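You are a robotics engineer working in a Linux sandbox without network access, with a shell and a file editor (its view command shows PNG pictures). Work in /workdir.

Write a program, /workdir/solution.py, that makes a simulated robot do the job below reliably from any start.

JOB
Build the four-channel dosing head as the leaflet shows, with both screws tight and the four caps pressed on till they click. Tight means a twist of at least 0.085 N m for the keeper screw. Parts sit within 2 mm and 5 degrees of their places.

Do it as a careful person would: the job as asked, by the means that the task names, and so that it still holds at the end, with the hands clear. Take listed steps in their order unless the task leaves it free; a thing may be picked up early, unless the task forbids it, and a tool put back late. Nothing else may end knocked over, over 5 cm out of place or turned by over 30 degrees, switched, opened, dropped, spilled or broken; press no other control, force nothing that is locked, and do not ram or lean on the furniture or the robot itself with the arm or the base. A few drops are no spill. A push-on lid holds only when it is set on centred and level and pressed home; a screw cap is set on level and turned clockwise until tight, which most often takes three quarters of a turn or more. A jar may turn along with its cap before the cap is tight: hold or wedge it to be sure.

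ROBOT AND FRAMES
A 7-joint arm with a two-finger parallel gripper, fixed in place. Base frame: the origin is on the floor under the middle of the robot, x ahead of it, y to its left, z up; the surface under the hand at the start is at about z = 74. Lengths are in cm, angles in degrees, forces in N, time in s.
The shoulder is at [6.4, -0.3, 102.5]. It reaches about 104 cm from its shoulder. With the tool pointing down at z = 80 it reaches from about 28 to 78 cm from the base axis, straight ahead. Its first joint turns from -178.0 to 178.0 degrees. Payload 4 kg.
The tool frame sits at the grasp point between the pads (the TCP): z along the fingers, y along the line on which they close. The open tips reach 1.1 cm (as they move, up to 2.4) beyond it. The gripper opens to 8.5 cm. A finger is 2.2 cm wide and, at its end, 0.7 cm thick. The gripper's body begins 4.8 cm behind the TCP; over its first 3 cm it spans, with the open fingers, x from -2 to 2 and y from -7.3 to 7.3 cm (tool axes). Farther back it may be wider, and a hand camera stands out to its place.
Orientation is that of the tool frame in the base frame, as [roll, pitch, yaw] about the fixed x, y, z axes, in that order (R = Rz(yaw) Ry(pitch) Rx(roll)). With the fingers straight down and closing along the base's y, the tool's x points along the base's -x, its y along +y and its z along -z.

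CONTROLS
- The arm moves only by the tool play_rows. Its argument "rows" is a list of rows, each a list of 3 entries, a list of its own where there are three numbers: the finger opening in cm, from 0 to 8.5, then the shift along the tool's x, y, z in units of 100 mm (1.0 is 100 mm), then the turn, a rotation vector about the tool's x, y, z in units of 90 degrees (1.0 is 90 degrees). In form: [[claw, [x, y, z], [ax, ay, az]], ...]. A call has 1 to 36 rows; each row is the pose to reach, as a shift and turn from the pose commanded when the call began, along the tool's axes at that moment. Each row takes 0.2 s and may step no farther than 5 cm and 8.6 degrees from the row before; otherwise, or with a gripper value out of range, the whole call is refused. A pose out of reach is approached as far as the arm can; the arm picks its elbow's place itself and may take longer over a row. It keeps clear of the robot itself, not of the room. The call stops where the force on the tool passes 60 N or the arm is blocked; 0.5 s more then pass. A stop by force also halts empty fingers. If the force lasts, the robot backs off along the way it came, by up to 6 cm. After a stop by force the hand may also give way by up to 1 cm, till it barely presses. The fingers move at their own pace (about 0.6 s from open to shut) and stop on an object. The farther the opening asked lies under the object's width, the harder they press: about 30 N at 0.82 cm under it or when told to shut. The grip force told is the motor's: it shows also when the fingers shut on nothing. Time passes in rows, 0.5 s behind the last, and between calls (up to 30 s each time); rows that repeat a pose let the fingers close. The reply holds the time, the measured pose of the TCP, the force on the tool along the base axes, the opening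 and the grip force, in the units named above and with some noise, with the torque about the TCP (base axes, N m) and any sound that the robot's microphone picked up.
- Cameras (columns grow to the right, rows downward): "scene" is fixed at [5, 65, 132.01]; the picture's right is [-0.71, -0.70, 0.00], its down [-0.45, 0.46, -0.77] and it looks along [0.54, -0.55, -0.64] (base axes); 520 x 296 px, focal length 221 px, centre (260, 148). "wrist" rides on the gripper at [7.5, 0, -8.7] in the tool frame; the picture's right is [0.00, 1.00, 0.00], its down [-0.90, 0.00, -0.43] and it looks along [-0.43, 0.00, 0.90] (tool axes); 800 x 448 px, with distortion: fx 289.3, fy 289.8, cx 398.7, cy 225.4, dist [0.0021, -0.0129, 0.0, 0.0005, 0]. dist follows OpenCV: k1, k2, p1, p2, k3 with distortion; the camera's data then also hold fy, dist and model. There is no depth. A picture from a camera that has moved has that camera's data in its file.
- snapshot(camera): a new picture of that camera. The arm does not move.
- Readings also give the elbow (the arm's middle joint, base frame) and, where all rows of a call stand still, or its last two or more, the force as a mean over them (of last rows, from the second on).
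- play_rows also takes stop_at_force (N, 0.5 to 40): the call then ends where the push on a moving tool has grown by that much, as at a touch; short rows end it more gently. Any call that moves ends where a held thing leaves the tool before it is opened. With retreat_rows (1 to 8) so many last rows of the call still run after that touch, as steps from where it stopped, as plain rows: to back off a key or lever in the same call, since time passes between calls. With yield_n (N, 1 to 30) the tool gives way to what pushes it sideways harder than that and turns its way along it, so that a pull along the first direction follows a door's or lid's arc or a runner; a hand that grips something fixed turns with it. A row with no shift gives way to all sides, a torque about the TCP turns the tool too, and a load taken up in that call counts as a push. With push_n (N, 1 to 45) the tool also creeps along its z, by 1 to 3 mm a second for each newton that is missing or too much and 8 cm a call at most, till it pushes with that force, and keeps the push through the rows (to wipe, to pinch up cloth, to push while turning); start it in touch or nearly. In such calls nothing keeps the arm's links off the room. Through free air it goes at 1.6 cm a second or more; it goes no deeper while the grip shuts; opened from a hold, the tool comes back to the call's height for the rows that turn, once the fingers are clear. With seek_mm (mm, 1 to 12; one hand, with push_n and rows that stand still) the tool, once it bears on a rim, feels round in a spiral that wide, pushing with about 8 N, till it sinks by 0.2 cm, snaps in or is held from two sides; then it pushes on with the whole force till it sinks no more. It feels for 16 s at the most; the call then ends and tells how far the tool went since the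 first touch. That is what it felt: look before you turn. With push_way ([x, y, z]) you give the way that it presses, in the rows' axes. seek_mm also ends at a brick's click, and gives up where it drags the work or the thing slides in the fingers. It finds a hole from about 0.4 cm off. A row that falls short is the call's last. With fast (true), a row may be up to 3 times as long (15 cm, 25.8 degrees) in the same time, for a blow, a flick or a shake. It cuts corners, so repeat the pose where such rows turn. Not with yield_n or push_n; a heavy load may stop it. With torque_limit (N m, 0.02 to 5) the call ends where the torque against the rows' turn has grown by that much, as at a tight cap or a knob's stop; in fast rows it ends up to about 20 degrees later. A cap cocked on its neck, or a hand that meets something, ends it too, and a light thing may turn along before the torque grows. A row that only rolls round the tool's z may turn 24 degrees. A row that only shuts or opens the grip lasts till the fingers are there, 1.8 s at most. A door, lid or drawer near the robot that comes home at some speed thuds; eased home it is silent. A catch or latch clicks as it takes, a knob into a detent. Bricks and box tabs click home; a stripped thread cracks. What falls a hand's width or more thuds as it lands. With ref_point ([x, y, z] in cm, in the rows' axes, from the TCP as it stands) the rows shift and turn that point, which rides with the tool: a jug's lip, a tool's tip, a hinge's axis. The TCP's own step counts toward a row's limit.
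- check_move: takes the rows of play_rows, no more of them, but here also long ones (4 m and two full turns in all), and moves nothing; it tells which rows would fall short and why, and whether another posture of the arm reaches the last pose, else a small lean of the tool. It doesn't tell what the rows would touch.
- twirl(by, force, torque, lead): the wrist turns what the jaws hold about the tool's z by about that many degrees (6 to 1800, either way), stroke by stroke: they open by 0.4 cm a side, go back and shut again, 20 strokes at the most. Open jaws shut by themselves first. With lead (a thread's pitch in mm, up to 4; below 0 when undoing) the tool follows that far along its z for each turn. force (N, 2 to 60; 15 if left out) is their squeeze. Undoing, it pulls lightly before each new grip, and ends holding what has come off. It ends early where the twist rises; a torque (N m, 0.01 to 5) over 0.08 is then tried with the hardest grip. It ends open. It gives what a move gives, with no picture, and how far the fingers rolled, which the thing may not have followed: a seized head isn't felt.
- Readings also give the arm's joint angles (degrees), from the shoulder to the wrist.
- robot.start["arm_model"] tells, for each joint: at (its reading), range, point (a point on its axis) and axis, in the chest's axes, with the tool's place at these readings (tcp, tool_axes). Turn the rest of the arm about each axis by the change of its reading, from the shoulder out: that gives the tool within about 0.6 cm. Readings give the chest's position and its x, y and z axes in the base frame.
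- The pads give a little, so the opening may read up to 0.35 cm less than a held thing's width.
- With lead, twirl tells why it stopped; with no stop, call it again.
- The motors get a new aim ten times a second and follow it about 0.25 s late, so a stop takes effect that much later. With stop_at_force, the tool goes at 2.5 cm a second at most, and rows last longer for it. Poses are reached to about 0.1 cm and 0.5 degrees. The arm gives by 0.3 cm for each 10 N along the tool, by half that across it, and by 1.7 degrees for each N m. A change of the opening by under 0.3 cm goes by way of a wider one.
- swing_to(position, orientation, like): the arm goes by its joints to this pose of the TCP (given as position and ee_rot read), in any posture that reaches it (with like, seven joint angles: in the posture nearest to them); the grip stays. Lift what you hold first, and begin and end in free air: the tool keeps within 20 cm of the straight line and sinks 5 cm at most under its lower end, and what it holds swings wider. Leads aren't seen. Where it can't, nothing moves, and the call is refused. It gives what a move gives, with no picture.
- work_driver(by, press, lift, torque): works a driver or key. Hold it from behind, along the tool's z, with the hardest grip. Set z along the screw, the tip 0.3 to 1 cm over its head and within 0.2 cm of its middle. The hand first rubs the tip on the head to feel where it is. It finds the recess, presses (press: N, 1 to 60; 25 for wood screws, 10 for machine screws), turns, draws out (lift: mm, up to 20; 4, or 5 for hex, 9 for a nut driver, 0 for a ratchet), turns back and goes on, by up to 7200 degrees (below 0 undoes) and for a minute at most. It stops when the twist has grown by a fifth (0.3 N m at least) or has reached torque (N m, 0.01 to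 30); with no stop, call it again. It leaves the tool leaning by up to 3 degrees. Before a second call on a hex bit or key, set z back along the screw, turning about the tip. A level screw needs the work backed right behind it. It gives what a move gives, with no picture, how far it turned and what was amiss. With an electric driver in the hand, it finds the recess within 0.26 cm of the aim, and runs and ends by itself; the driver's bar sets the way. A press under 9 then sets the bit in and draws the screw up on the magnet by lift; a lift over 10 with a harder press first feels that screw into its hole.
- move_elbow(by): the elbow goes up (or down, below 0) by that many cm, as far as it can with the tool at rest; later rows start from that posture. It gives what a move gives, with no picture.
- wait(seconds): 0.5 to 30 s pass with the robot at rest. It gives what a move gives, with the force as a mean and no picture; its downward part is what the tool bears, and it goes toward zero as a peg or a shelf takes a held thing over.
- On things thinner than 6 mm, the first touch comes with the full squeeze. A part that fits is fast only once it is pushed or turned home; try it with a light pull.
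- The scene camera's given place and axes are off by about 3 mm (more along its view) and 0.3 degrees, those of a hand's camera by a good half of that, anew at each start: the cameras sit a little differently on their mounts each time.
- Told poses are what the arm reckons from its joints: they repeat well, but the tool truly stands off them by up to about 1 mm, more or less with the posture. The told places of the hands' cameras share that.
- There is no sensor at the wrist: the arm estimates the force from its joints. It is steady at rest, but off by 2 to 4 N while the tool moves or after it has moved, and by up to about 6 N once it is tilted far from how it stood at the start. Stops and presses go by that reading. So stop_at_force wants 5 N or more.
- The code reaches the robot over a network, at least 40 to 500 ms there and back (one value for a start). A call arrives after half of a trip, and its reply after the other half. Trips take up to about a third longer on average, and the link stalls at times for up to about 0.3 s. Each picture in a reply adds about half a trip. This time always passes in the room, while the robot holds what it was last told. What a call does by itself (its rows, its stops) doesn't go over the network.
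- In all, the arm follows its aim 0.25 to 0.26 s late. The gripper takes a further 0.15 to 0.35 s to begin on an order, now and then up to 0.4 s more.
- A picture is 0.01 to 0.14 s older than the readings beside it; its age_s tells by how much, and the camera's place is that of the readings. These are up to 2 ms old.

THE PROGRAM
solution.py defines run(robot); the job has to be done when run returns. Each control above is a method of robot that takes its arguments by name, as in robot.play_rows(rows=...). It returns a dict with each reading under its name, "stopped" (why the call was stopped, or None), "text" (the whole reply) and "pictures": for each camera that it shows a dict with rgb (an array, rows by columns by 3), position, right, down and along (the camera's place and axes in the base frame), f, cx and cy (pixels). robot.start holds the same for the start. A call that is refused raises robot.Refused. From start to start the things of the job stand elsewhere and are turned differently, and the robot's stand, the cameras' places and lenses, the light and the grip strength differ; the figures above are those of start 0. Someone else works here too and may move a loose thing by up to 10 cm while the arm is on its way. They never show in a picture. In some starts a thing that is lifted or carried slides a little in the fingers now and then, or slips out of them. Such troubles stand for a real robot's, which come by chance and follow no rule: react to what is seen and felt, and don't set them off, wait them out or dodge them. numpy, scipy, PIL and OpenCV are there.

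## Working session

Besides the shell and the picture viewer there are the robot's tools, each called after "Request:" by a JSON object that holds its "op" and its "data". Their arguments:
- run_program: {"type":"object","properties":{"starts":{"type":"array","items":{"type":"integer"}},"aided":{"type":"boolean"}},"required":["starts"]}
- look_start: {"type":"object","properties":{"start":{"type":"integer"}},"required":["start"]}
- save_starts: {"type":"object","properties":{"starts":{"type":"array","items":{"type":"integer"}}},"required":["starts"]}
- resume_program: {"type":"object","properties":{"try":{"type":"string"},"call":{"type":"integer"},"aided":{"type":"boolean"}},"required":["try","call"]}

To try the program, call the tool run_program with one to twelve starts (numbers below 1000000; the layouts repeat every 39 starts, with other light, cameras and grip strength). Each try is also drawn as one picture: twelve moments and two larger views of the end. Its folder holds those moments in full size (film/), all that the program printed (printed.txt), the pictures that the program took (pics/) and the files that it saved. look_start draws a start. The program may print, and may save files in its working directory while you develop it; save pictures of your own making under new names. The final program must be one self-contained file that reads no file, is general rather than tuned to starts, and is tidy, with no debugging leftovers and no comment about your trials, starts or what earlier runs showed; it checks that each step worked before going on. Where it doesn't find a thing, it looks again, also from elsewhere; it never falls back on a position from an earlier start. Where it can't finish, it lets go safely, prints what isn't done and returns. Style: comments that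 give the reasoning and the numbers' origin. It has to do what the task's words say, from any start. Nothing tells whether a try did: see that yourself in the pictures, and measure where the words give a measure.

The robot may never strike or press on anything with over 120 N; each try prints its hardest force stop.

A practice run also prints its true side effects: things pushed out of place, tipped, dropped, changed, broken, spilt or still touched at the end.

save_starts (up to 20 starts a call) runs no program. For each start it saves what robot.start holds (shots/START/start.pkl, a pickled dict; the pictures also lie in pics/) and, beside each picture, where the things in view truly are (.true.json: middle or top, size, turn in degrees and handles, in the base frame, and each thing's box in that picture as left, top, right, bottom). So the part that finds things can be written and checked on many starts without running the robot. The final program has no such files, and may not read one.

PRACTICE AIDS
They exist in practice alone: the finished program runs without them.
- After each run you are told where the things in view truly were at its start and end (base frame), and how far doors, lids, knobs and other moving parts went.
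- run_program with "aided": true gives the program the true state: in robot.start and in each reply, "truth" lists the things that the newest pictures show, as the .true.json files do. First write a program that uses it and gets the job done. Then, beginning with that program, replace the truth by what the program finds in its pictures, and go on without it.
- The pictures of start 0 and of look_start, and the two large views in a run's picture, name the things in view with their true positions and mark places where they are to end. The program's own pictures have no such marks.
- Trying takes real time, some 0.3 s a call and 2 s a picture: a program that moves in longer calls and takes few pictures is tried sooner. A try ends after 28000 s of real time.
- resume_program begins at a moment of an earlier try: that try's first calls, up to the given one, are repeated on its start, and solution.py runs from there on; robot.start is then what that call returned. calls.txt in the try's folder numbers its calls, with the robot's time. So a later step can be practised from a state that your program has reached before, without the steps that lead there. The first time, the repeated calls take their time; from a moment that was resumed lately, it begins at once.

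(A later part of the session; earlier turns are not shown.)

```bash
                costs[yaw, pitch, offset] = (self.crowding(pose, kind.width + MARGIN) + 10 * raised + (pitch / 12) ** 2
                                             + abs(offset) / 2 + (hand.posture(pose)[6] / 150) ** 2)
        grip = min(costs, key=costs.get, default=None)
        dbg("grip", grip, costs.get(grip))  #dbg
        return grip if grip and self.room(self.grasp_pose(kind, part, *grip)[0].world(body_points(3.0))) > 0 else None

    def overlook(self, part, grasp):
        """A pose near the grasp from which the camera looks straight down on the part."""
        aside, probes = at_height(part.p - grasp.world(CAMERA), 0), self.probes()
        for height in range(6, 24, 2):
            pose = self.hand.within_reach(grasp.shifted(aside + UP * height))
            if all(self.room(q.world(probes)) > 1.5 for q in straight(pose, grasp.shifted(UP * height), 2.0) + [pose]):
                break
        return pose

    def resting(self, kind, part):
        """Two pictures give a height to 0.3 cm only; a level part that is so near a known support rests on it."""
        floor = self.floor_under(part.p)
        for z in np.add(kind.rest, [floor] if floor > self.bench.p[2] else [floor, floor + REST_HEIGHT]):
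            if abs(part.p[2] - z) < 0.45 and angle(part.R[:, 2], UP) < 6 and abs(part.R[2, 0]) < 0.02:
                return Frame(at_height(part.p, z), spin(part.yaw))
        return part

    def take_hold(self, kind, part, point):
        """Shut the fingers on a point of a part; they centre it and square the part to their pads."""
        held = self.hand.pose.inverse() @ part
        R = held.R @ spin(heading(held.R[1]) - 90) if kind.round else held.R
        pinched = held.world(point) * [1, 0, 1]
        across = np.abs(R[1]).argmax()
        R = shortest_turn(R[:, across], vec(0, np.sign(R[1, across]), 0)) @ R
        self.kind, self.held, self.head_seen = kind, Frame(pinched - R @ point, R), None
        for view in self.reference:
            view.hide([part.world(solid) for solid in kind.solids])
        return self.hand.grip()

    def pick(self, kind, part):
        """Measure an upright part from close by and take it. Returns False if it is not there like that."""
        hand = self.hand
        self.chart.forget(part.world(kind.points))
        self.taken.append(part.p)
        grip = self.choose_grip(kind, part)
        if grip is None:
            return False
        hand.opening = kind.width + MARGIN
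        self.travel(self.overlook(part, self.grasp_pose(kind, part, *grip)[0]))
        above = hand.look()
        part, agree = fit([above], part, kind.shape, kind.slack, (0.6, 0.3, 0.15))
        dbg("above", round(agree, 2), part.p, rotvec(part.R).round(1), "INVERTED" * kind.upside_down([above], part))  #dbg
        if agree < GOOD_FIT or kind.upside_down([above], part):
            return False
        hover = self.grasp_pose(kind, part, *grip)[0].shifted(UP * (3.0 + kind.top / 2))
        over = hand.within_reach(Frame(at_height(hover.p, hand.pose.p[2]), hover.R))
        hand.follow(straight(hand.pose, over, 2.5) + straight(over, hover, 2.5) + [hover])
        near = hand.look()
        if fit([near], part, kind.shape, kind.slack, (0.3, 0.12))[1] < GOOD_FIT - 0.1:
            dbg("not near", fit([near], part, kind.shape, kind.slack, (0.3, 0.12))[1])  #dbg
            return False
        part = self.resting(kind, fit([above, near], part, kind.shape, kind.slack, (0.3, 0.12))[0])
        truth(kind.name, part)  #dbg
        grasp = self.grasp_pose(kind, part, *grip)[0]
        hand.land(grasp.shifted(UP * (kind.depth + 0.5)), vec(0, 0, 2), 0.09)
        hand.feel(UP * (grasp.p[2] - hand.pose.p[2]), 0.15, 7)
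        deep_enough = hand.pose.p[2] - grasp.p[2] < kind.depth / 2
        if not (deep_enough and self.take_hold(kind, part, vec(grip[2], 0, 0)) and -0.4 < hand.gap - kind.width < 0.4):
            dbg("bad grip", deep_enough, hand.gap)  #dbg
            self.release(kind.width)
            return False
        self.source = hand.pose @ self.held
        if kind.long:
            self.head_seen = self.head_shift(hand.look())
        dbg("gripped", hand.gap, self.held.p, self.head_seen, hand.reply["ft_force"])  #dbg
        hand.rise(kind.stroke + 1.0, 1.0)
        return True

    def release(self, width):
        self.hand.open(min(width + MARGIN, WIDE_OPEN))
        self.hand.rise(4.0, 1.0)

    def head_shift(self, view):
        """How far along its axis the held part's head shows from where it is reckoned to be."""
        part = self.hand.pose @ self.held
        seen, agree = fit([view], part, self.kind.shape, (0, 0, 0.5, 0, 0, 0), (0.6, 0.25, 0.12), swell=2.0)
        return part.local(seen.p)[2] if agree > 0.4 else None

    def inspect(self, goal):
        """Hold a long part over bare wood, turned as for the goal, and measure where its tip is in the fingers."""
        hand, kind, R = self.hand, self.kind, goal.R
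        probes, eye = self.probes() @ R.T, R @ CAMERA
        end = self.held.world(grid((-1, 1), (-1, 1), (-1, 0, 2)) + kind.tip) @ R.T
        rays = (end - eye) / np.maximum(eye[2] - end[:, 2:], 3.0)

        def clutter(p):
            behind = [p + eye + rays * (p[2] + eye[2] - self.bench.p[2] - h) for h in (0.3, 2, 4)]
            return (10 * np.maximum(2.0 - self.clearance(np.concatenate(behind)), 0).mean()
                    - 10 * self.chart.bare[self.chart.cell(behind[0])].mean() + (norm(p - hand.pose.p) + norm(p - goal.p) + p[2]) / 25)

        spots = self.bench.world(grid(range(-30, 31, 3), range(-15, 19, 3), np.array([6, 12, 18]) - probes[:, 2].min()))
        spot = next((p for p in sorted(spots, key=clutter) if hand.reaches(Frame(p, R)) and self.room(p + probes) > 2), None)
        self.travel(goal.shifted(UP * (kind.stroke + 4)) if spot is None else Frame(spot, R))
        view = hand.look()
        was = self.held  #dbg
        if self.head_seen is None:
            # Taken lying, it may sit anyhow between the pads, but not across them.
            axes = np.abs(self.held.R.T)
            slack = np.r_[axes @ (0.25, 0.03, 0.25), axes @ (1, 6, 1)]
            part, agree = fit([view], hand.pose @ self.held, kind.whole_shape, slack, (0.9, 0.5, 0.25, 0.12))
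            if agree > GOOD_FIT - 0.15:
                self.held = hand.pose.inverse() @ part
            dbg("whole", round(agree, 2))  #dbg
        else:
            # Taken upright, it can only have slid along its axis and swung about the grip.
            shift = self.head_shift(view)
            self.held = self.held @ Frame(UP * (0 if shift is None else shift - self.head_seen))
        part, agree = fit([view], hand.pose @ self.held, kind.tip_shape, (0, 0, 0, 1, 1.5, 0), (0.4, 0.2, 0.1))
        if agree > GOOD_FIT:
            self.held = hand.pose.inverse() @ part
        dbg("inspected", round(agree, 2), was.local(self.held.p), rotvec(was.R.T @ self.held.R).round(1))  #dbg
        truth(kind.name, hand.pose @ self.held)  #dbg

    def best_yaw(self, kind, held, target, yaws):
        """The yaw about its own axis at which a held part is best lowered to a target, and the cost of that."""
        hand, gap = self.hand, max(kind.width, self.hand.gap * self.hand.holding) + MARGIN

        def cost(yaw):
            pose = target @ Frame([0, 0, 0], spin(yaw)) @ held.inverse()
            if not (hand.reaches(pose) and hand.reaches(pose.shifted(UP * (kind.stroke + 2)))):
                return np.inf
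            return max(self.crowding(pose.shifted(UP * z), gap) for z in (0, 3, 6)) + 0.3 * (hand.posture(pose)[6] / 150) ** 2

        return min((cost(yaw), yaw) for yaw in yaws)[::-1]

    def pose_for(self, target):
        return target @ self.held.inverse()

    def aim_at(self, target, yaws):
        """The target, turned as the held part is best lowered to it."""
        yaw, cost = self.best_yaw(self.kind, self.held, target, yaws)
        dbg("yaw", yaw, round(cost, 2))  #dbg
        if cost == np.inf:
            raise Trouble("the %s cannot be brought to its place in this grip" % self.kind.name)
        return target @ Frame([0, 0, 0], spin(yaw))

    def lower(self, target):
        """Feel the held part down into a place. Returns whether it got there; if not, it is drawn out again."""
        hand, kind, goal = self.hand, self.kind, self.pose_for(target)

        def short():
            return hand.pose.p[2] - goal.p[2]

        def home():
            return short() < kind.shortfall or hand.clicked

        hand.clicked = False
        hand.land(goal.shifted(UP * (kind.stroke + 0.8)), self.held.world([0, 0, -kind.length]))
        # The edges that it may catch on come within the first 2.8 cm, so that stretch goes slowly.
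        if not hand.feel(-UP * min(short() + 0.3, 2.8), 0.08, 6) and short() > 0.3:
            hand.feel(-UP * (short() + 0.3), 0.16, 6)
        dbg("down", round(short(), 2), bool(hand.reply["stopped"]))  #dbg
        for _ in range(2):
            if not home():
                hand.play([hand.pose] * 3, push_n=8, seek_mm=3, push_way=(-hand.pose.R[2]).tolist())
                dbg("seek", round(short(), 2))  #dbg
                hand.feel(-UP * max(short() + 0.3, 0.1), 0.12, 7)
                dbg("down", round(short(), 2), bool(hand.reply["stopped"]))  #dbg
        if home():
            return True
        hand.rise(kind.stroke + 1.5 - short(), 0.5)
        return False

    def put_back(self, place, yaws):
        """Return the held part to the place where such a part stood."""
        place = self.aim_at(place, yaws)
        if self.kind.long:
            self.inspect(self.pose_for(place))
        self.travel(self.pose_for(place).shifted(UP * (self.kind.stroke + 2.0)))
        if not self.lower(place):
            raise Trouble("the %s would not go back" % self.kind.name)
        self.release(self.hand.gap)
EOF
cat > src/j_stray.py <<'EOF'


# ---------------------------------------------------------------- parts that have fallen or been moved
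Grip = collections.namedtuple("Grip", "cost pose width point")   # the tool's pose, what it spans, the part's pinched point


class Retriever(Handler):
    def __init__(self, robot):
        super().__init__(robot)
        self.astray = False   # whether a part may be somewhere else than the chart has it

    def obtain(self, kind):
        """Get a part of this kind into the fingers, held so that it can be set in upright."""
        if not self.astray:
            sighted = [part for part in kind.sightings(self.chart) if all(norm((part.p - p)[:2]) > 1.0 for p in self.taken)]
            if sighted and self.pick(kind, sighted[0]):
                return
        self.astray = True
        for shift in (0, -5, 4):
            self.survey(shift)
            self.taken = []
            for place, way in self.leads(kind, compare=shift == 0)[:6]:
                if self.retrieve(kind, place, way):
                    self.astray = False
                    return
        raise Unfinished("no %s can be found that the hand could take" % kind.name)

    def leads(self, kind, compare):
        """Where such a part may be, as (place, heading): first what is new since the reference survey."""
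        chart, mounted = self.chart, self.on_stand(self.mounted)
        shares = [materials(view.rgb)[kind.material] for view in chart.views]
        new = chart.lumps([share * view.changes(old, self.bench.p[2] + 1.5) * compare
                           for share, view, old in zip(shares, chart.views, self.reference)])
        size = np.ptp(kind.points, axis=0).max() + 1.5
        alike = [lump for lump in chart.lumps([share * view.outside(mounted) for share, view in zip(shares, chart.views)])
                 if lump.size < size and lump.place[2] < self.bench.p[2] + 3 and chart.open_bench[chart.cell(lump.place)]]
        # A lump that is really there gets a vote of 0.75 or more; rays that cross by chance get under 0.7.
        leads = [(lump.place, lump.way) for lump in new if lump.vote > 0.7]
        leads += [(part.world(kind.blob), part.yaw) for part in kind.sightings(chart)[:3]]
        leads += [(lump.place, lump.way) for lump in [lump for lump in new if lump.vote > 0.55][:3] + alike]
        dbg("leads", [(l.place.round(1).tolist(), round(l.vote, 2)) for l in new[:4]], len(alike))  #dbg
        alltruth(kind.name)  #dbg
        return [lead for i, lead in enumerate(leads) if all(norm(lead[0] - other[0]) > 1.0 for other in leads[:i])]

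    def viewpoints(self, place):
        """Three poses from which the camera has a clear line to a place, from well different sides."""
        options = []
        for zenith, azimuth, distance in itertools.product((8, 25, 42), range(0, 360, 30), (19, 24, 29)):
            line = flat(azimuth) * np.sin(np.radians(zenith)) + UP * np.cos(np.radians(zenith))
            blocked = max(0.7 - self.clearance(place + np.outer(np.arange(2.8, 16, 0.5), line)).min(), 0)
            # 15 degrees from the fingers' way is the middle of what the camera sees beside them.
            for yaw, pitch in ((azimuth + 180, 15 + zenith), (azimuth, 15 - zenith)):
                pose = camera_at(place + line * distance, yaw, pitch)
                if self.hand.reaches(pose) and self.room(pose.world(hand_points(WIDE_OPEN))) > 2.0:
                    options.append((4 * blocked + zenith / 100 + distance / 30 + abs(pitch) / 150, line, pose))
        chosen = []
        while options and len(chosen) < 3:
            chosen.append(min(options, key=lambda option: option[0]))
            options = [option for option in options if angle(option[1], chosen[-1][1]) > 28]
        return [pose for _, _, pose in chosen]

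    def examine(self, kind, place, way):
        """Look closely at a place; returns the frame of the part that lies there, or None."""
        hand, views = self.hand, []
        hand.opening = WIDE_OPEN
        for pose in self.viewpoints(place):
            self.travel(pose)
            views.append(hand.look())
            views[-1].hide([solid for solid in self.on_stand(GANTRY + self.mounted) if solid[:, 2].max() > place[2] + 1])
        if len(views) < 2:
            return None
        near = np.arange(-1.2, 1.21, 0.3)
        part = search(views, [Frame(place - R @ kind.blob, R) for R in kind.attitudes(way)],
                      grid(near, near, (-1.0, -0.6, -0.2, 0.2)), kind.whole_shape)
        part, agree = fit(views, part, kind.whole_shape, (0.3, 0.3, 0.3, 6, 6, 10 * (not kind.round)), (0.5, 0.25, 0.12))
        dbg("examined", round(agree, 2), len(views), part.p, part.R[:, 2])  #dbg
        truth(kind.name, part)  #dbg
        return kind.settled(views, part) if agree > GOOD_FIT - 0.15 else None

    def rated(self, part, point, R, at, width, cost):
        """The grip that has a part's point at a place between the pads; None if it is out of reach or has no room."""
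        pose, opening = Frame(part.world(point) - R @ at, R), width + MARGIN
        if opening > WIDE_OPEN or not self.hand.reaches(pose):
            return None
        lowest = pose.world(finger_points(round(width, 1)))[:, 2].min()
        pose = pose.shifted(UP * max(self.floor_under(part.world(point)) + 0.08 - lowest, 0))
        crowding = self.crowding(pose, opening)
        return Grip(cost + crowding, pose, width, point) if crowding < TOO_TIGHT else None

    def way_in(self, grip):
        """The way back from just over a grip, along the fingers, to where the hand can come straight down."""
        ways = [-grip.pose.R[:, 2] * distance for distance in (3, 6, 9, 12)]
        return self.way_out(grip.pose.shifted(UP * 0.8), hand_points(grip.width + MARGIN), ways)

    def first_feasible(self, grips):
        return next((grip for grip in sorted(filter(None, grips), key=lambda grip: grip.cost) if self.way_in(grip)[1] > 0.1), None)

    def righting_grip(self, kind, part):
        """A grip on a lying part's head, leaning toward its tip: it then takes a moderate lean to hold it upright."""
        axis, grips = part.R[:, 2], []
        across = unit(np.cross(axis, UP))
        width = np.ptp(kind.head[0] @ part.R.T @ across)
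        for pitch in range(kind.least_pitch, 85, 4):
            R = shortest_turn(unit(at_height(axis, 0)), axis) @ tool_down(heading(-axis), pitch)
            # The axis leaves the pads through their end, as far up it as lets their low corner clear the floor.
            at = vec((kind.width / 2 - 0.05) / np.sin(np.radians(pitch)) - HALF_PAD, 0, tip_reach(width))
            grips.append(self.rated(part, -UP * kind.pinch, R, at, width, abs(pitch - 57) / 10))
        return self.first_feasible(grips)

    def shifting_grip(self, kind, part):
        """Any grip by which a fallen part can be got out and laid down elsewhere."""
        axis, grips = part.R[:, 2], []
        inverted = axis[2] < -0.9   # then the hand has to turn by a right angle, so it starts from a great lean
        for depth, yaw, pitch in itertools.product(kind.holds, range(0, 360, 15), (55, 59) if inverted else (-24, 0, 20, 40, 55)):
            R, point = tool_down(heading(axis) + yaw, pitch), -UP * depth
            skew = np.degrees(np.arcsin(min(abs(R[:, 1] @ axis), 1)))
            if skew < 47 or skew > 70 and not kind.long:
                # The point lies in the middle of the pads' level chord 0.7 cm above their low corner.
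                sin, cos = np.sin(np.radians(abs(pitch) + 0.01)), np.cos(np.radians(pitch))
                along = (min(0.7 * cos / sin, (2 * HALF_PAD - 0.7 * sin) / cos) - 0.7 * sin / cos) / 2
                x, z = np.copysign(1, pitch) * (along * cos + 0.7 * sin - HALF_PAD), along * sin - 0.7 * cos
                spanned = (kind.points - point) @ part.R.T @ R + [x, 0, z]
                width = 2 * np.abs(spanned[(np.abs(spanned[:, 0]) < HALF_PAD + 0.3) & (spanned[:, 2] < 0.5), 1]).max()
                cost = (min(skew, 100 - skew) / 25) ** 2 + abs(pitch) / 40 + 2 * (depth != kind.holds[0])
                grips.append(self.rated(part, point, R, vec(x, 0, z + tip_reach(width)), width, cost))
        return self.first_feasible(grips)

    def snatch(self, kind, part, grip):
        """Take a fallen part, and draw it out from under whatever is over it."""
        hand, way = self.hand, self.way_in(grip)[0]
        dbg("snatch", round(grip.cost, 2), yaw_and_lean(grip.pose.R), round(grip.width, 2), grip.point, way, np.round(hand.posture(grip.pose)))  #dbg
        hand.opening = grip.width + MARGIN
        self.travel(grip.pose.shifted(UP * 0.8 + way))
        if hand.feel(grip.pose.p + UP * 0.8 - hand.pose.p, 0.3, 9):
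            raise Trouble("something is in the way of the fingers")
        # The floor is felt for, as the part's height is known less well; the tips reach farther as they shut.
        growth = (tip_reach(kind.width if grip.width < 5.5 else grip.width) - tip_reach(hand.opening)) * -grip.pose.R[2, 2]
        if hand.feel(grip.pose.p - UP * (0.35 + growth) - hand.pose.p, 0.08, 5):
            hand.rise(0.12 + growth)
            part = part.shifted(UP * np.clip(hand.pose.p[2] - grip.pose.p[2], -0.4, 0.1))
            dbg("touched", hand.pose.p - grip.pose.p)  #dbg
        if not self.take_hold(kind, part, grip.point):
            hand.open(grip.width + MARGIN)
            raise Trouble("the fingers missed the %s" % kind.name)
        dbg("snatched", hand.gap, hand.reply["ft_force"])  #dbg
        hand.rise(0.7, 0.3)
        back = -flat(yaw_and_lean(hand.pose.R)[0])
        ways = [UP, way] + [turned @ back * distance for turned in map(spin, (0, 45, -45, 180)) for distance in (3, 6, 9)]
        hand.feel(self.way_out(hand.pose, self.probes(), ways)[0], 0.3, 12)
        truth(kind.name, hand.pose @ self.held, look=True)  #dbg

    def free_place(self, rise, usable):
        """The nearest open spot where the held part can be put down with its axis so far above level."""
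        hand, kind, chart = self.hand, self.kind, self.chart

        def misfit(pitch):
            return abs(90 - angle(tool_down(0, pitch) @ self.held.R[:, 2], UP) - rise) + abs(pitch) / 100

        pitch = min(range(-45, 66), key=misfit)
        spots = [p for p in chart.points[::12, ::12].reshape(-1, 3) if chart.elbow_room[chart.cell(p)] > 3.5]
        for spot in sorted(spots, key=lambda p: norm(p - hand.pose.p) - 2 * min(chart.elbow_room[chart.cell(p)], 8)):
            for yaw in sorted(range(0, 360, 20), key=lambda yaw: abs(wrap(yaw))):
                R = tool_down(yaw_and_lean(hand.pose.R)[0] + yaw, pitch) @ self.held.R
                part = Frame(spot - UP * (kind.points @ R.T)[:, 2].min(), R)
                pose = self.pose_for(part)
                if (hand.reaches(pose) and hand.reaches(pose.shifted(UP * 5)) and self.crowding(pose, hand.gap + MARGIN) < 4
                        and chart.elbow_room[chart.cell(part.world(kind.points))].min() > 2 and usable(part)):
                    dbg("free place", self.bench.local(part.p), pitch, np.round(hand.posture(pose)))  #dbg
                    return part
        raise Trouble("there is no room to put the %s down" % kind.name)

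    def set_down(self, place):
        self.travel(self.pose_for(place).shifted(UP * 1.8))
        self.hand.feel(-UP * 2.3, 0.08, 5)
        dbg("set down", self.hand.pose.p - self.pose_for(place).p, self.hand.reply["stopped"])  #dbg
        truth(self.kind.name, self.hand.pose @ self.held, look=True)  #dbg
        self.release(self.hand.gap)

    def can_be_righted(self, kind, part):
        """A righting grip; for a long part, one in which it can go straight to its place."""
        grip = self.righting_grip(kind, part)
        if grip and kind.long:
            if self.best_yaw(kind, grip.pose.inverse() @ part, self.destination, range(0, 360, 10))[1] > TOO_TIGHT:
                return None
        return grip

    def retrieve(self, kind, place, way):
        """Take up the part at a place, however it lies. Returns False if none is there, or none that can be taken.

        A long part is held so that it can go in as it is; a cap or screw is first stood on the bench."""
        part = self.examine(kind, place, way)
        if part is None:
            return False
        for turns in range(6):
            if kind.is_upright(part):
                if self.pick(kind, self.resting(kind, part)):
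                    return True
                break
            self.chart.forget(part.world(kind.points))
            # A lying cap shows nothing of which end is open; it is seen once the cap stands.
            ends = [part] + [kind.reversed(part)] * (kind is CAP and turns == 0) if part.R[2, 2] > -0.9 else []
            part, grip = next(((end, grip) for end in ends for grip in [self.can_be_righted(kind, end)] if grip), (part, None))
            if grip:
                self.snatch(kind, part, grip)
                if kind.long:
                    return True
                place = self.free_place(90, lambda part: self.hand.reaches(Frame(part.p + UP * 8, tool_down(self.hand.bearing(part.p)))))
            else:
                grip = self.shifting_grip(kind, part)
                if grip is None:
                    break
                self.snatch(kind, part, grip)
                place = self.free_place(kind.rise, lambda part: self.can_be_righted(kind, part))
            self.set_down(place)
            part = self.examine(kind, place.world(kind.blob), way)
            if part is None:
                raise Trouble("the %s is not where it was put" % kind.name)
            if kind is CAP and max(abs(part.R[2, 2]), abs(place.R[2, 2])) < 0.5 and part.R[:, 2] @ place.R[:, 2] < 0:
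                part = kind.reversed(part)
        if turns:
            raise Trouble("the %s could not be set right" % kind.name)
        return False
EOF
cat > src/k_build.py <<'EOF'


# ---------------------------------------------------------------- the build
TIGHT_SCREW = 1.4   # the top of a tight screw over the beam; it sinks 0.6 cm, at 1 mm a turn
ANY_YAW = range(0, 360, 5)


class Build(Retriever):
    def __init__(self, robot):
        super().__init__(robot)
        self.driver_home = None
        self.turned = dict.fromkeys(SCREW_HOLES, 0.0)

    def persist(self, step, *arguments):
        """Do a step; after a trouble get clear and do it again."""
        trouble = None
        for _ in range(7):
            try:
                if trouble:
                    self.get_clear(isinstance(trouble, Blocked))
                return step(*arguments)
            except Trouble as latest:
                trouble = latest
                print("Trying again:", trouble)
                dbg("TROUBLE", trouble, self.hand.pose.p, self.hand.reply["joint angles"])  #dbg
        raise Unfinished(str(trouble))

    def get_clear(self, untangle):
        hand = self.hand
        self.astray = not hand.holding
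        if self.stand is None:
            return
        ways = [UP * 3] + [-hand.pose.R[:, 2] * distance for distance in (3, 6, 9)]
        hand.feel(self.way_out(hand.pose, self.probes(), ways)[0], 0.4, 15)
        if untangle:
            # A swing may sink by 5 cm, so it starts that much above the height of travel.
            hand.feel(UP * max(self.bench.p[2] + TRAVEL + 5 - hand.pose.world(self.probes())[:, 2].min(), 0.5), 0.5, 15)
            pose = hand.within_reach(hand.pose)
            if hand.reaches(pose):
                hand.straighten(pose)

    def seat(self, x, z, stand=None):
        return (stand or self.stand) @ Frame([x, 0, z])

    def approach(self, place, height):
        """Bring the held part over a place on the stand; returns the place as it shows from there."""
        on_stand = self.stand.inverse() @ place
        for again in (False, True):
            over = self.pose_for(self.stand @ on_stand).shifted(UP * height)
            if over.R[2, 0] < -0.3:
                self.travel(over)   # the camera is beside the beam, too low to measure it
                break
            # A slab would hide the beam: it is held to one side, with the camera over the beam's end.
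            aside = 0 if self.kind.along == 2 else 2.5 * over.R[:, 1] + 1.5 * at_height(over.R[:, 0], 0)
            self.travel(over.shifted(aside))
            stand = self.stand_from_here()
            if stand:
                return stand @ on_stand
            if not again:
                self.relocate_stand()
        return self.stand @ on_stand

    def insert(self, kind, x):
        """Fetch a part and let it go in its place."""
        self.destination = self.seat(x, kind.seat)
        if not self.hand.holding:
            self.obtain(kind)
        yaws = ANY_YAW if kind.round else (0, 180)
        for again in (False, True):
            if again:
                self.relocate_stand()
            place = self.aim_at(self.seat(x, kind.seat), yaws)
            if kind.long:
                self.inspect(self.pose_for(place))
            if self.lower(self.approach(place, kind.stroke + 2.0)):
                self.hand.open(self.hand.gap + 0.9)   # there is little room between the channels
                return
        self.put_back(self.source, yaws)   # a new grip may do better
        raise Trouble("the %s would not go in" % kind.name)

    def press(self, x, height, gap, force):
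        """Press on the stand's load with the fingertips; returns how far above a height over the beam they stop."""
        hand = self.hand
        hand.rise(4.0, 1.0)
        hand.opening = gap
        yaw = self.stand.yaw + 180 * (hand.pose.R[:, 0] @ self.stand.R[:, 0] < 0)
        self.travel(Frame(self.stand.world([x, 0, height + 1.9 + tip_reach(gap)]), tool_down(yaw)))
        hand.feel(-UP * 2.6, 0.08, force)
        proud = self.stand.local(hand.pose.world([0, 0, tip_reach(gap)]))[2] - height
        dbg("pressed", round(proud, 2), hand.reply["ft_force"], hand.clicked, "BIG" * int(abs(proud) > 0.2))  #dbg
        hand.rise(1.5, 0.5)
        return proud

    def mount(self, kind, x):
        """Put a part in, press it home and check its height by that touch."""
        dbg("== mount", kind.name, x)  #dbg
        for _ in range(3):
            self.persist(self.insert, kind, x)
            for force in (kind.press, 2 * kind.press):
                proud = self.persist(self.press, x, kind.seat + kind.top, kind.touch_gap, force)
                # Heights repeat to 0.15 cm; a part that is caught, or a cap that has not clicked, stands 0.5 cm proud.
                if abs(proud) < 0.3:
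                    solids = [solid + [x, 0, kind.seat] for solid in kind.solids]
                    self.mounted += solids
                    self.add_to_stand(solids)
                    for view in self.reference:
                        view.hide(self.on_stand(solids))
                    truth(kind.name, self.seat(x, kind.seat), look=True)  #dbg
                    return
            self.astray = True
        raise Unfinished("the %s does not sit right" % kind.name)

    def hold_driver(self):
        """Have the driver in the hand along the tool's axis; a fallen one gets there by way of its holder."""
        self.destination = self.driver_home
        for _ in range(3):
            if not self.hand.holding:
                self.obtain(DRIVER)
            if self.held.R[2, 2] < -0.99:
                self.driver_home = self.driver_home or self.source
                return
            if self.driver_home is None:
                raise Unfinished("the driver is not in its holder")
            self.put_back(self.driver_home, ANY_YAW)
            self.astray = True
        raise Trouble("the driver will not stand in its holder")

    def drive(self, x, degrees):
        """Turn a screw in till it has gone so many degrees in all, or is tight."""
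        hand = self.hand
        self.hold_driver()
        R = tool_down(self.stand.yaw + 90)
        self.inspect(Frame(self.stand.world([x, 0, 12]), R))
        hand.call("move_elbow", by=30)
        tip = self.held.world(DRIVER.tip)
        # The tip is known best across the pads, so a miss is made up for along them.
        for aside in (0.0, 0.22, -0.22):
            top = max(SCREW.seat - self.turned[x] / 3600, TIGHT_SCREW)
            over = Frame(self.stand.world([x, 0, top + 0.7]) - R @ (tip + [aside, 0, 0]), R)
            hand.land(self.pose_for(self.approach(over @ self.held, 2.0)), tip)
            stopped = None
            while not stopped and self.turned[x] < degrees - 60:
                # 0.15 N m is well over the 0.085 asked for; press and lift are those for hex machine screws.
                stopped = hand.call("work_driver", by=degrees - self.turned[x], press=10, lift=5, torque=0.15)
                self.turned[x] += max(hand.reply["turned"], 0 if stopped else 60)
                dbg("drive", x, stopped, self.turned[x], self.stand.local(hand.pose.world(tip)), yaw_and_lean(hand.pose.R)[1], hand.reply["joint angles"])  #dbg
                level = tool_down(yaw_and_lean(hand.pose.R)[0])
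                hand.line(Frame(hand.pose.world(tip) - level @ tip, level))
            hand.rise(2.5, 0.4)
            truth("screw", None, look=True)  #dbg
            if not stopped or "twist has grown" in stopped:
                return bool(stopped)
        raise Trouble("the driver does not take hold of the screw")

    def return_driver(self):
        self.hold_driver()
        same_way = self.best_yaw(DRIVER, self.held, self.driver_home, (0,))[1] < np.inf
        self.put_back(self.driver_home, (0,) if same_way else (180,))
        truth("driver", self.driver_home, look=True)  #dbg

    def tighten(self):
        """Tighten both screws, and check by their height that the twist came from their seating."""
        dbg("== driver")  #dbg
        first, second = SCREW_HOLES
        # A screw drawn fully down by itself tilts the plate, so the first stops a turn and a half short.
        self.persist(self.drive, first, 1500)
        loose = [second, first]
        for _ in range(3):
            tight = {x: self.persist(self.drive, x, self.turned[x] + 3000) for x in loose}
            self.persist(self.return_driver)
            loose = [x for x in loose if not tight[x] or self.persist(self.press, x, TIGHT_SCREW, 0.0, 6) > 0.2]
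            if not loose:
                return
            self.astray = True
        raise Unfinished("a screw will not tighten")

    def steps(self):
        """The leaflet's steps in their order. Each stage begins with a survey that its parts are found in."""
        def stock():
            self.persist(self.take_stock)
            self.taken, self.astray = [], False

        def mounting(kind, x, what):
            return what, functools.partial(self.mount, kind, x)

        channels = list(zip(range(1, 5), CHANNELS, COLOURS))
        return ([(None, functools.partial(self.persist, self.calibrate)), (None, stock)]
                + [mounting(BARRELS[colour], x, "barrel %d" % n) for n, x, colour in channels]
                + [mounting(PLATE, 0, "keeper plate"), (None, stock)]
                + [mounting(SCREW, x, "screw %d" % n) for n, x in enumerate(SCREW_HOLES, 1)]
                + [("tightening", self.tighten), (None, stock)]
                + [mounting(PLUNGERS[colour], x, "plunger %d" % n) for n, x, colour in channels]
                + [mounting(BAR, 0, "drive bar"), (None, stock)]
                + [mounting(CAP, x, "cap %d" % n) for n, x, _ in channels])

    def withdraw(self):
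        """Leave the hand empty and well above the bench."""
        hand = self.hand
        if hand.holding:
            try:
                home = self.driver_home if self.kind is DRIVER else self.source
                self.put_back(home, ANY_YAW if self.kind.round else (0, 180))
            except Trouble:
                if hand.holding:
                    self.set_down(self.free_place(self.kind.rise, lambda part: True))
        if self.stand:
            self.travel(hand.within_reach(Frame(at_height(hand.pose.p, self.bench.p[2] + 32), hand.pose.R)))


def run(robot):
    robot = Spy(robot)  #dbg
    build = Build(robot)
    steps = build.steps()
    try:
        while steps:
            steps[0][1]()
            steps.pop(0)
    except Unfinished as reason:
        print("Stopped because %s. Not done: %s." % (reason, ", ".join(what for what, _ in steps if what)))
        dbg("GAVE UP", reason)  #dbg
    try:
        build.persist(build.withdraw)
    except Unfinished as reason:
        print("The hand could not be withdrawn:", reason)
EOF
python - <<'EOF'
import re
def sub(f,a,b,n=1):
    s=open('/workdir/src/'+f).read(); assert s.count(a)>=1,(f,a); open('/workdir/src/'+f,'w').write(s.replace(a,b) if n==0 else s.replace(a,b,n))
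sub('a_geom.py','import functools\n','import collections\nimport functools\n')
sub('b_view.py','def changes(self, old, level, gone):\n        """How far each pixel differs from an earlier picture taken from the same place, but for the solids gone."""','def changes(self, old, level):\n        """How far each pixel differs from an earlier picture taken from the same place."""')
sub('b_view.py','old.free & old.outside(gone)','old.free')
sub('d_hand.py','class Unfinished(Exception):','class Blocked(Trouble):\n    """The arm did not get where it was sent."""\n\n\nclass Unfinished(Exception):')
sub('d_hand.py','raise Trouble("a move fell short','raise Blocked("a move fell short')
sub('d_hand.py','        self.holding = False\n        self.fix','        self.holding = self.clicked = False\n        self.fix')
sub('d_hand.py','        stopped = self.reply["stopped"]\n','        stopped = self.reply["stopped"]\n        self.clicked |= "snap" in self.reply["text"]\n')
sub('e_stand.py','BASE = block(21, 11, -BEAM_HEIGHT, 1.6 - BEAM_HEIGHT)','BASE_HEIGHT, REST_HEIGHT = 1.6, 1.2    # the stand\'s base; the rests that the plate and the bar come on\nBASE = block(21, 11, -BEAM_HEIGHT, BASE_HEIGHT - BEAM_HEIGHT)')
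sub('f_chart.py','class Chart:','Lump = collections.namedtuple("Lump", "vote place way size")\n\n\nclass Chart:')
sub('f_chart.py','''as (cells' places, their votes)."""''','''best first."""''')
sub('f_chart.py','''            found.append((places, part[k, row, col]))
        return found''','''            middle = np.average(places, axis=0, weights=part[k, row, col])
            way = np.linalg.svd((places - middle)[:, :2], full_matrices=False)[2][0]
            found.append(Lump(float(part.max()), middle, heading(way), np.ptp(places[:, :2] @ way)))
        return sorted(found, key=lambda lump: -lump.vote)''')
sub('g_parts.py','''    top, touch_gap, press = 0.0, 0.0, 6   # its top's height, and the opening and force that it is pressed home with
''','''    top, touch_gap, press = 0.0, 0.0, 6   # its top's height, and the opening and force that it is pressed home with
    # When it has fallen: the slope of its axis on a level floor, the depths at which it may be taken, and for
    # the grip that stands it up, the depth at which the pads end and the least lean toward its tip.
    rise, holds, pinch, least_pitch = 0, (), 0.0, 45
''')
sub('g_parts.py','''    def standing(self, chart, points):''','''    def is_upright(self, part):
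        return angle(part.R[:, 2], UP) < 14

    def turned(self, part, rotation):
        """The part turned about the middle of its head."""
        return Frame(part.world(self.middle) - rotation @ part.R @ self.middle, rotation @ part.R)

    def reversed(self, part):
        return self.turned(part, turn(part.R[:, 0] * 180))

    def settled(self, views, part):
        """Pictures give a slope to 10 degrees only; a part that is so near a way of resting has it."""
        axis = part.R[:, 2]
        for rest in [UP, -UP] + [lying(heading(axis), self.rise)[:, 2]] * (not self.long):
            if angle(axis, rest) < (14 if self.long else 22):
                part = self.turned(part, shortest_turn(axis, rest))
        if self.upside_down(views, part if part.R[2, 2] > 0 else self.reversed(part)):
            return self.reversed(part) if part.R[2, 2] > 0 else part
        return part

    def standing(self, chart, points):''')
sub('g_parts.py','''    tip = vec(0, 0, -6.2)
''','''    tip = vec(0, 0, -6.2)
    rise, holds, pinch = 3, (0.7, 3.0, 5.2), 0.85
''')
sub('g_parts.py','''    tip = vec(0, 0, -6.4)
''','''    tip = vec(0, 0, -6.4)
    rise, holds, pinch = 4, (0.6, -1.3, 3.0, 5.8), 1.15
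''')
sub('g_parts.py','''    blob = vec(0, 0, -0.7)
''','''    blob = vec(0, 0, -0.7)
    rise, holds, pinch, least_pitch = 10, (0.3, 1.3), 0.7, 53
''')
sub('g_parts.py','''    tint = staticmethod(dull)
''','''    tint = staticmethod(dull)
    holds, pinch, least_pitch = (0.75,), 0.62, 57
''')
sub('g_parts.py','''        shade = [[''','''        if not self.is_upright(frame):
            return False
        shade = [[''')
sub('g_parts.py','''    offsets = (0.0, -1.5, 1.5, -3.0, 3.0)

''','''    offsets = (0.0, -1.5, 1.5, -3.0, 3.0)

    def is_upright(self, part):
        return True

    def settled(self, views, part):
        return part

''')
sub('g_parts.py','width, depth, floor, length, seat, stroke = 3.0, 0.58, 0.6, 0.6, 0.9, 1.4','width, depth, floor, length, rest, seat, stroke = 3.0, 0.58, 0.6, 0.6, 0.6, 0.9, 1.4')
sub('g_parts.py','width, depth, floor, length, seat, stroke = 2.4, 0.85, 0.92, 1.0, 3.9, 3.5','width, depth, floor, length, rest, seat, stroke = 2.4, 0.85, 0.92, 1.0, 1.0, 3.9, 3.5')
sub('g_parts.py','width, depth, floor, length, stroke = 1.8, 2.2, 3.0, 10.78, 3.1','width, depth, floor, length, rest, stroke = 1.8, 2.2, 3.0, 10.78, 11.1, 3.1')
sub('g_parts.py','''    slack = (0.6, 0.6, 0.1, 0, 0, 3)
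''','''    slack = (0.6, 0.6, 0.1, 0, 0, 3)
    rise, holds, pinch = 3, (1.1, 2.8, 4.5), 2.0
    is_upright, settled = Kind.is_upright, Kind.settled
''')
sub('j_stray.py','''chart has it
''','''chart has it
        self.destination = None   # where the part that is being fetched has to go
''')
EOF
grep -h "hex driver" runs/019_start9/shots.jsonl | head -1 | python -c "
import sys,json
s=json.loads(sys.stdin.readline())
print([t for t in s['truth'] if 'driver' in t['name']])"; python dev/mk.py
```

```text
[{'name': 'green hex driver', 'centre': [63.2, 22.8, 79.7], 'size': [6.0, 1.8, 10.6], 'yaw': 45.0, 'tilt': 1, 'foot_top_z': [74.3, 85.1]}]
1986 lines
```

```bash
cd /workdir; ls; wc -l src/*.py; ls runs | tail -20
```

```text
dev
pics
runs
shots
solution.py
src
start0
v
  113 src/a_geom.py
  186 src/b_view.py
  198 src/c_fit.py
  201 src/d_hand.py
   39 src/e_stand.py
  145 src/f_chart.py
  232 src/g_parts.py
  175 src/h_cell.py
  210 src/i_handle.py
  223 src/j_stray.py
  224 src/k_build.py
 1946 total
017_start23
017_start28
017_start3
017_start33
017_start5
017_start9
018_start1
018_start2
019_start11
019_start14
019_start17
019_start20
019_start23
019_start3
019_start5
019_start9
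020_start0
020_start12
020_start25
020_start6
```

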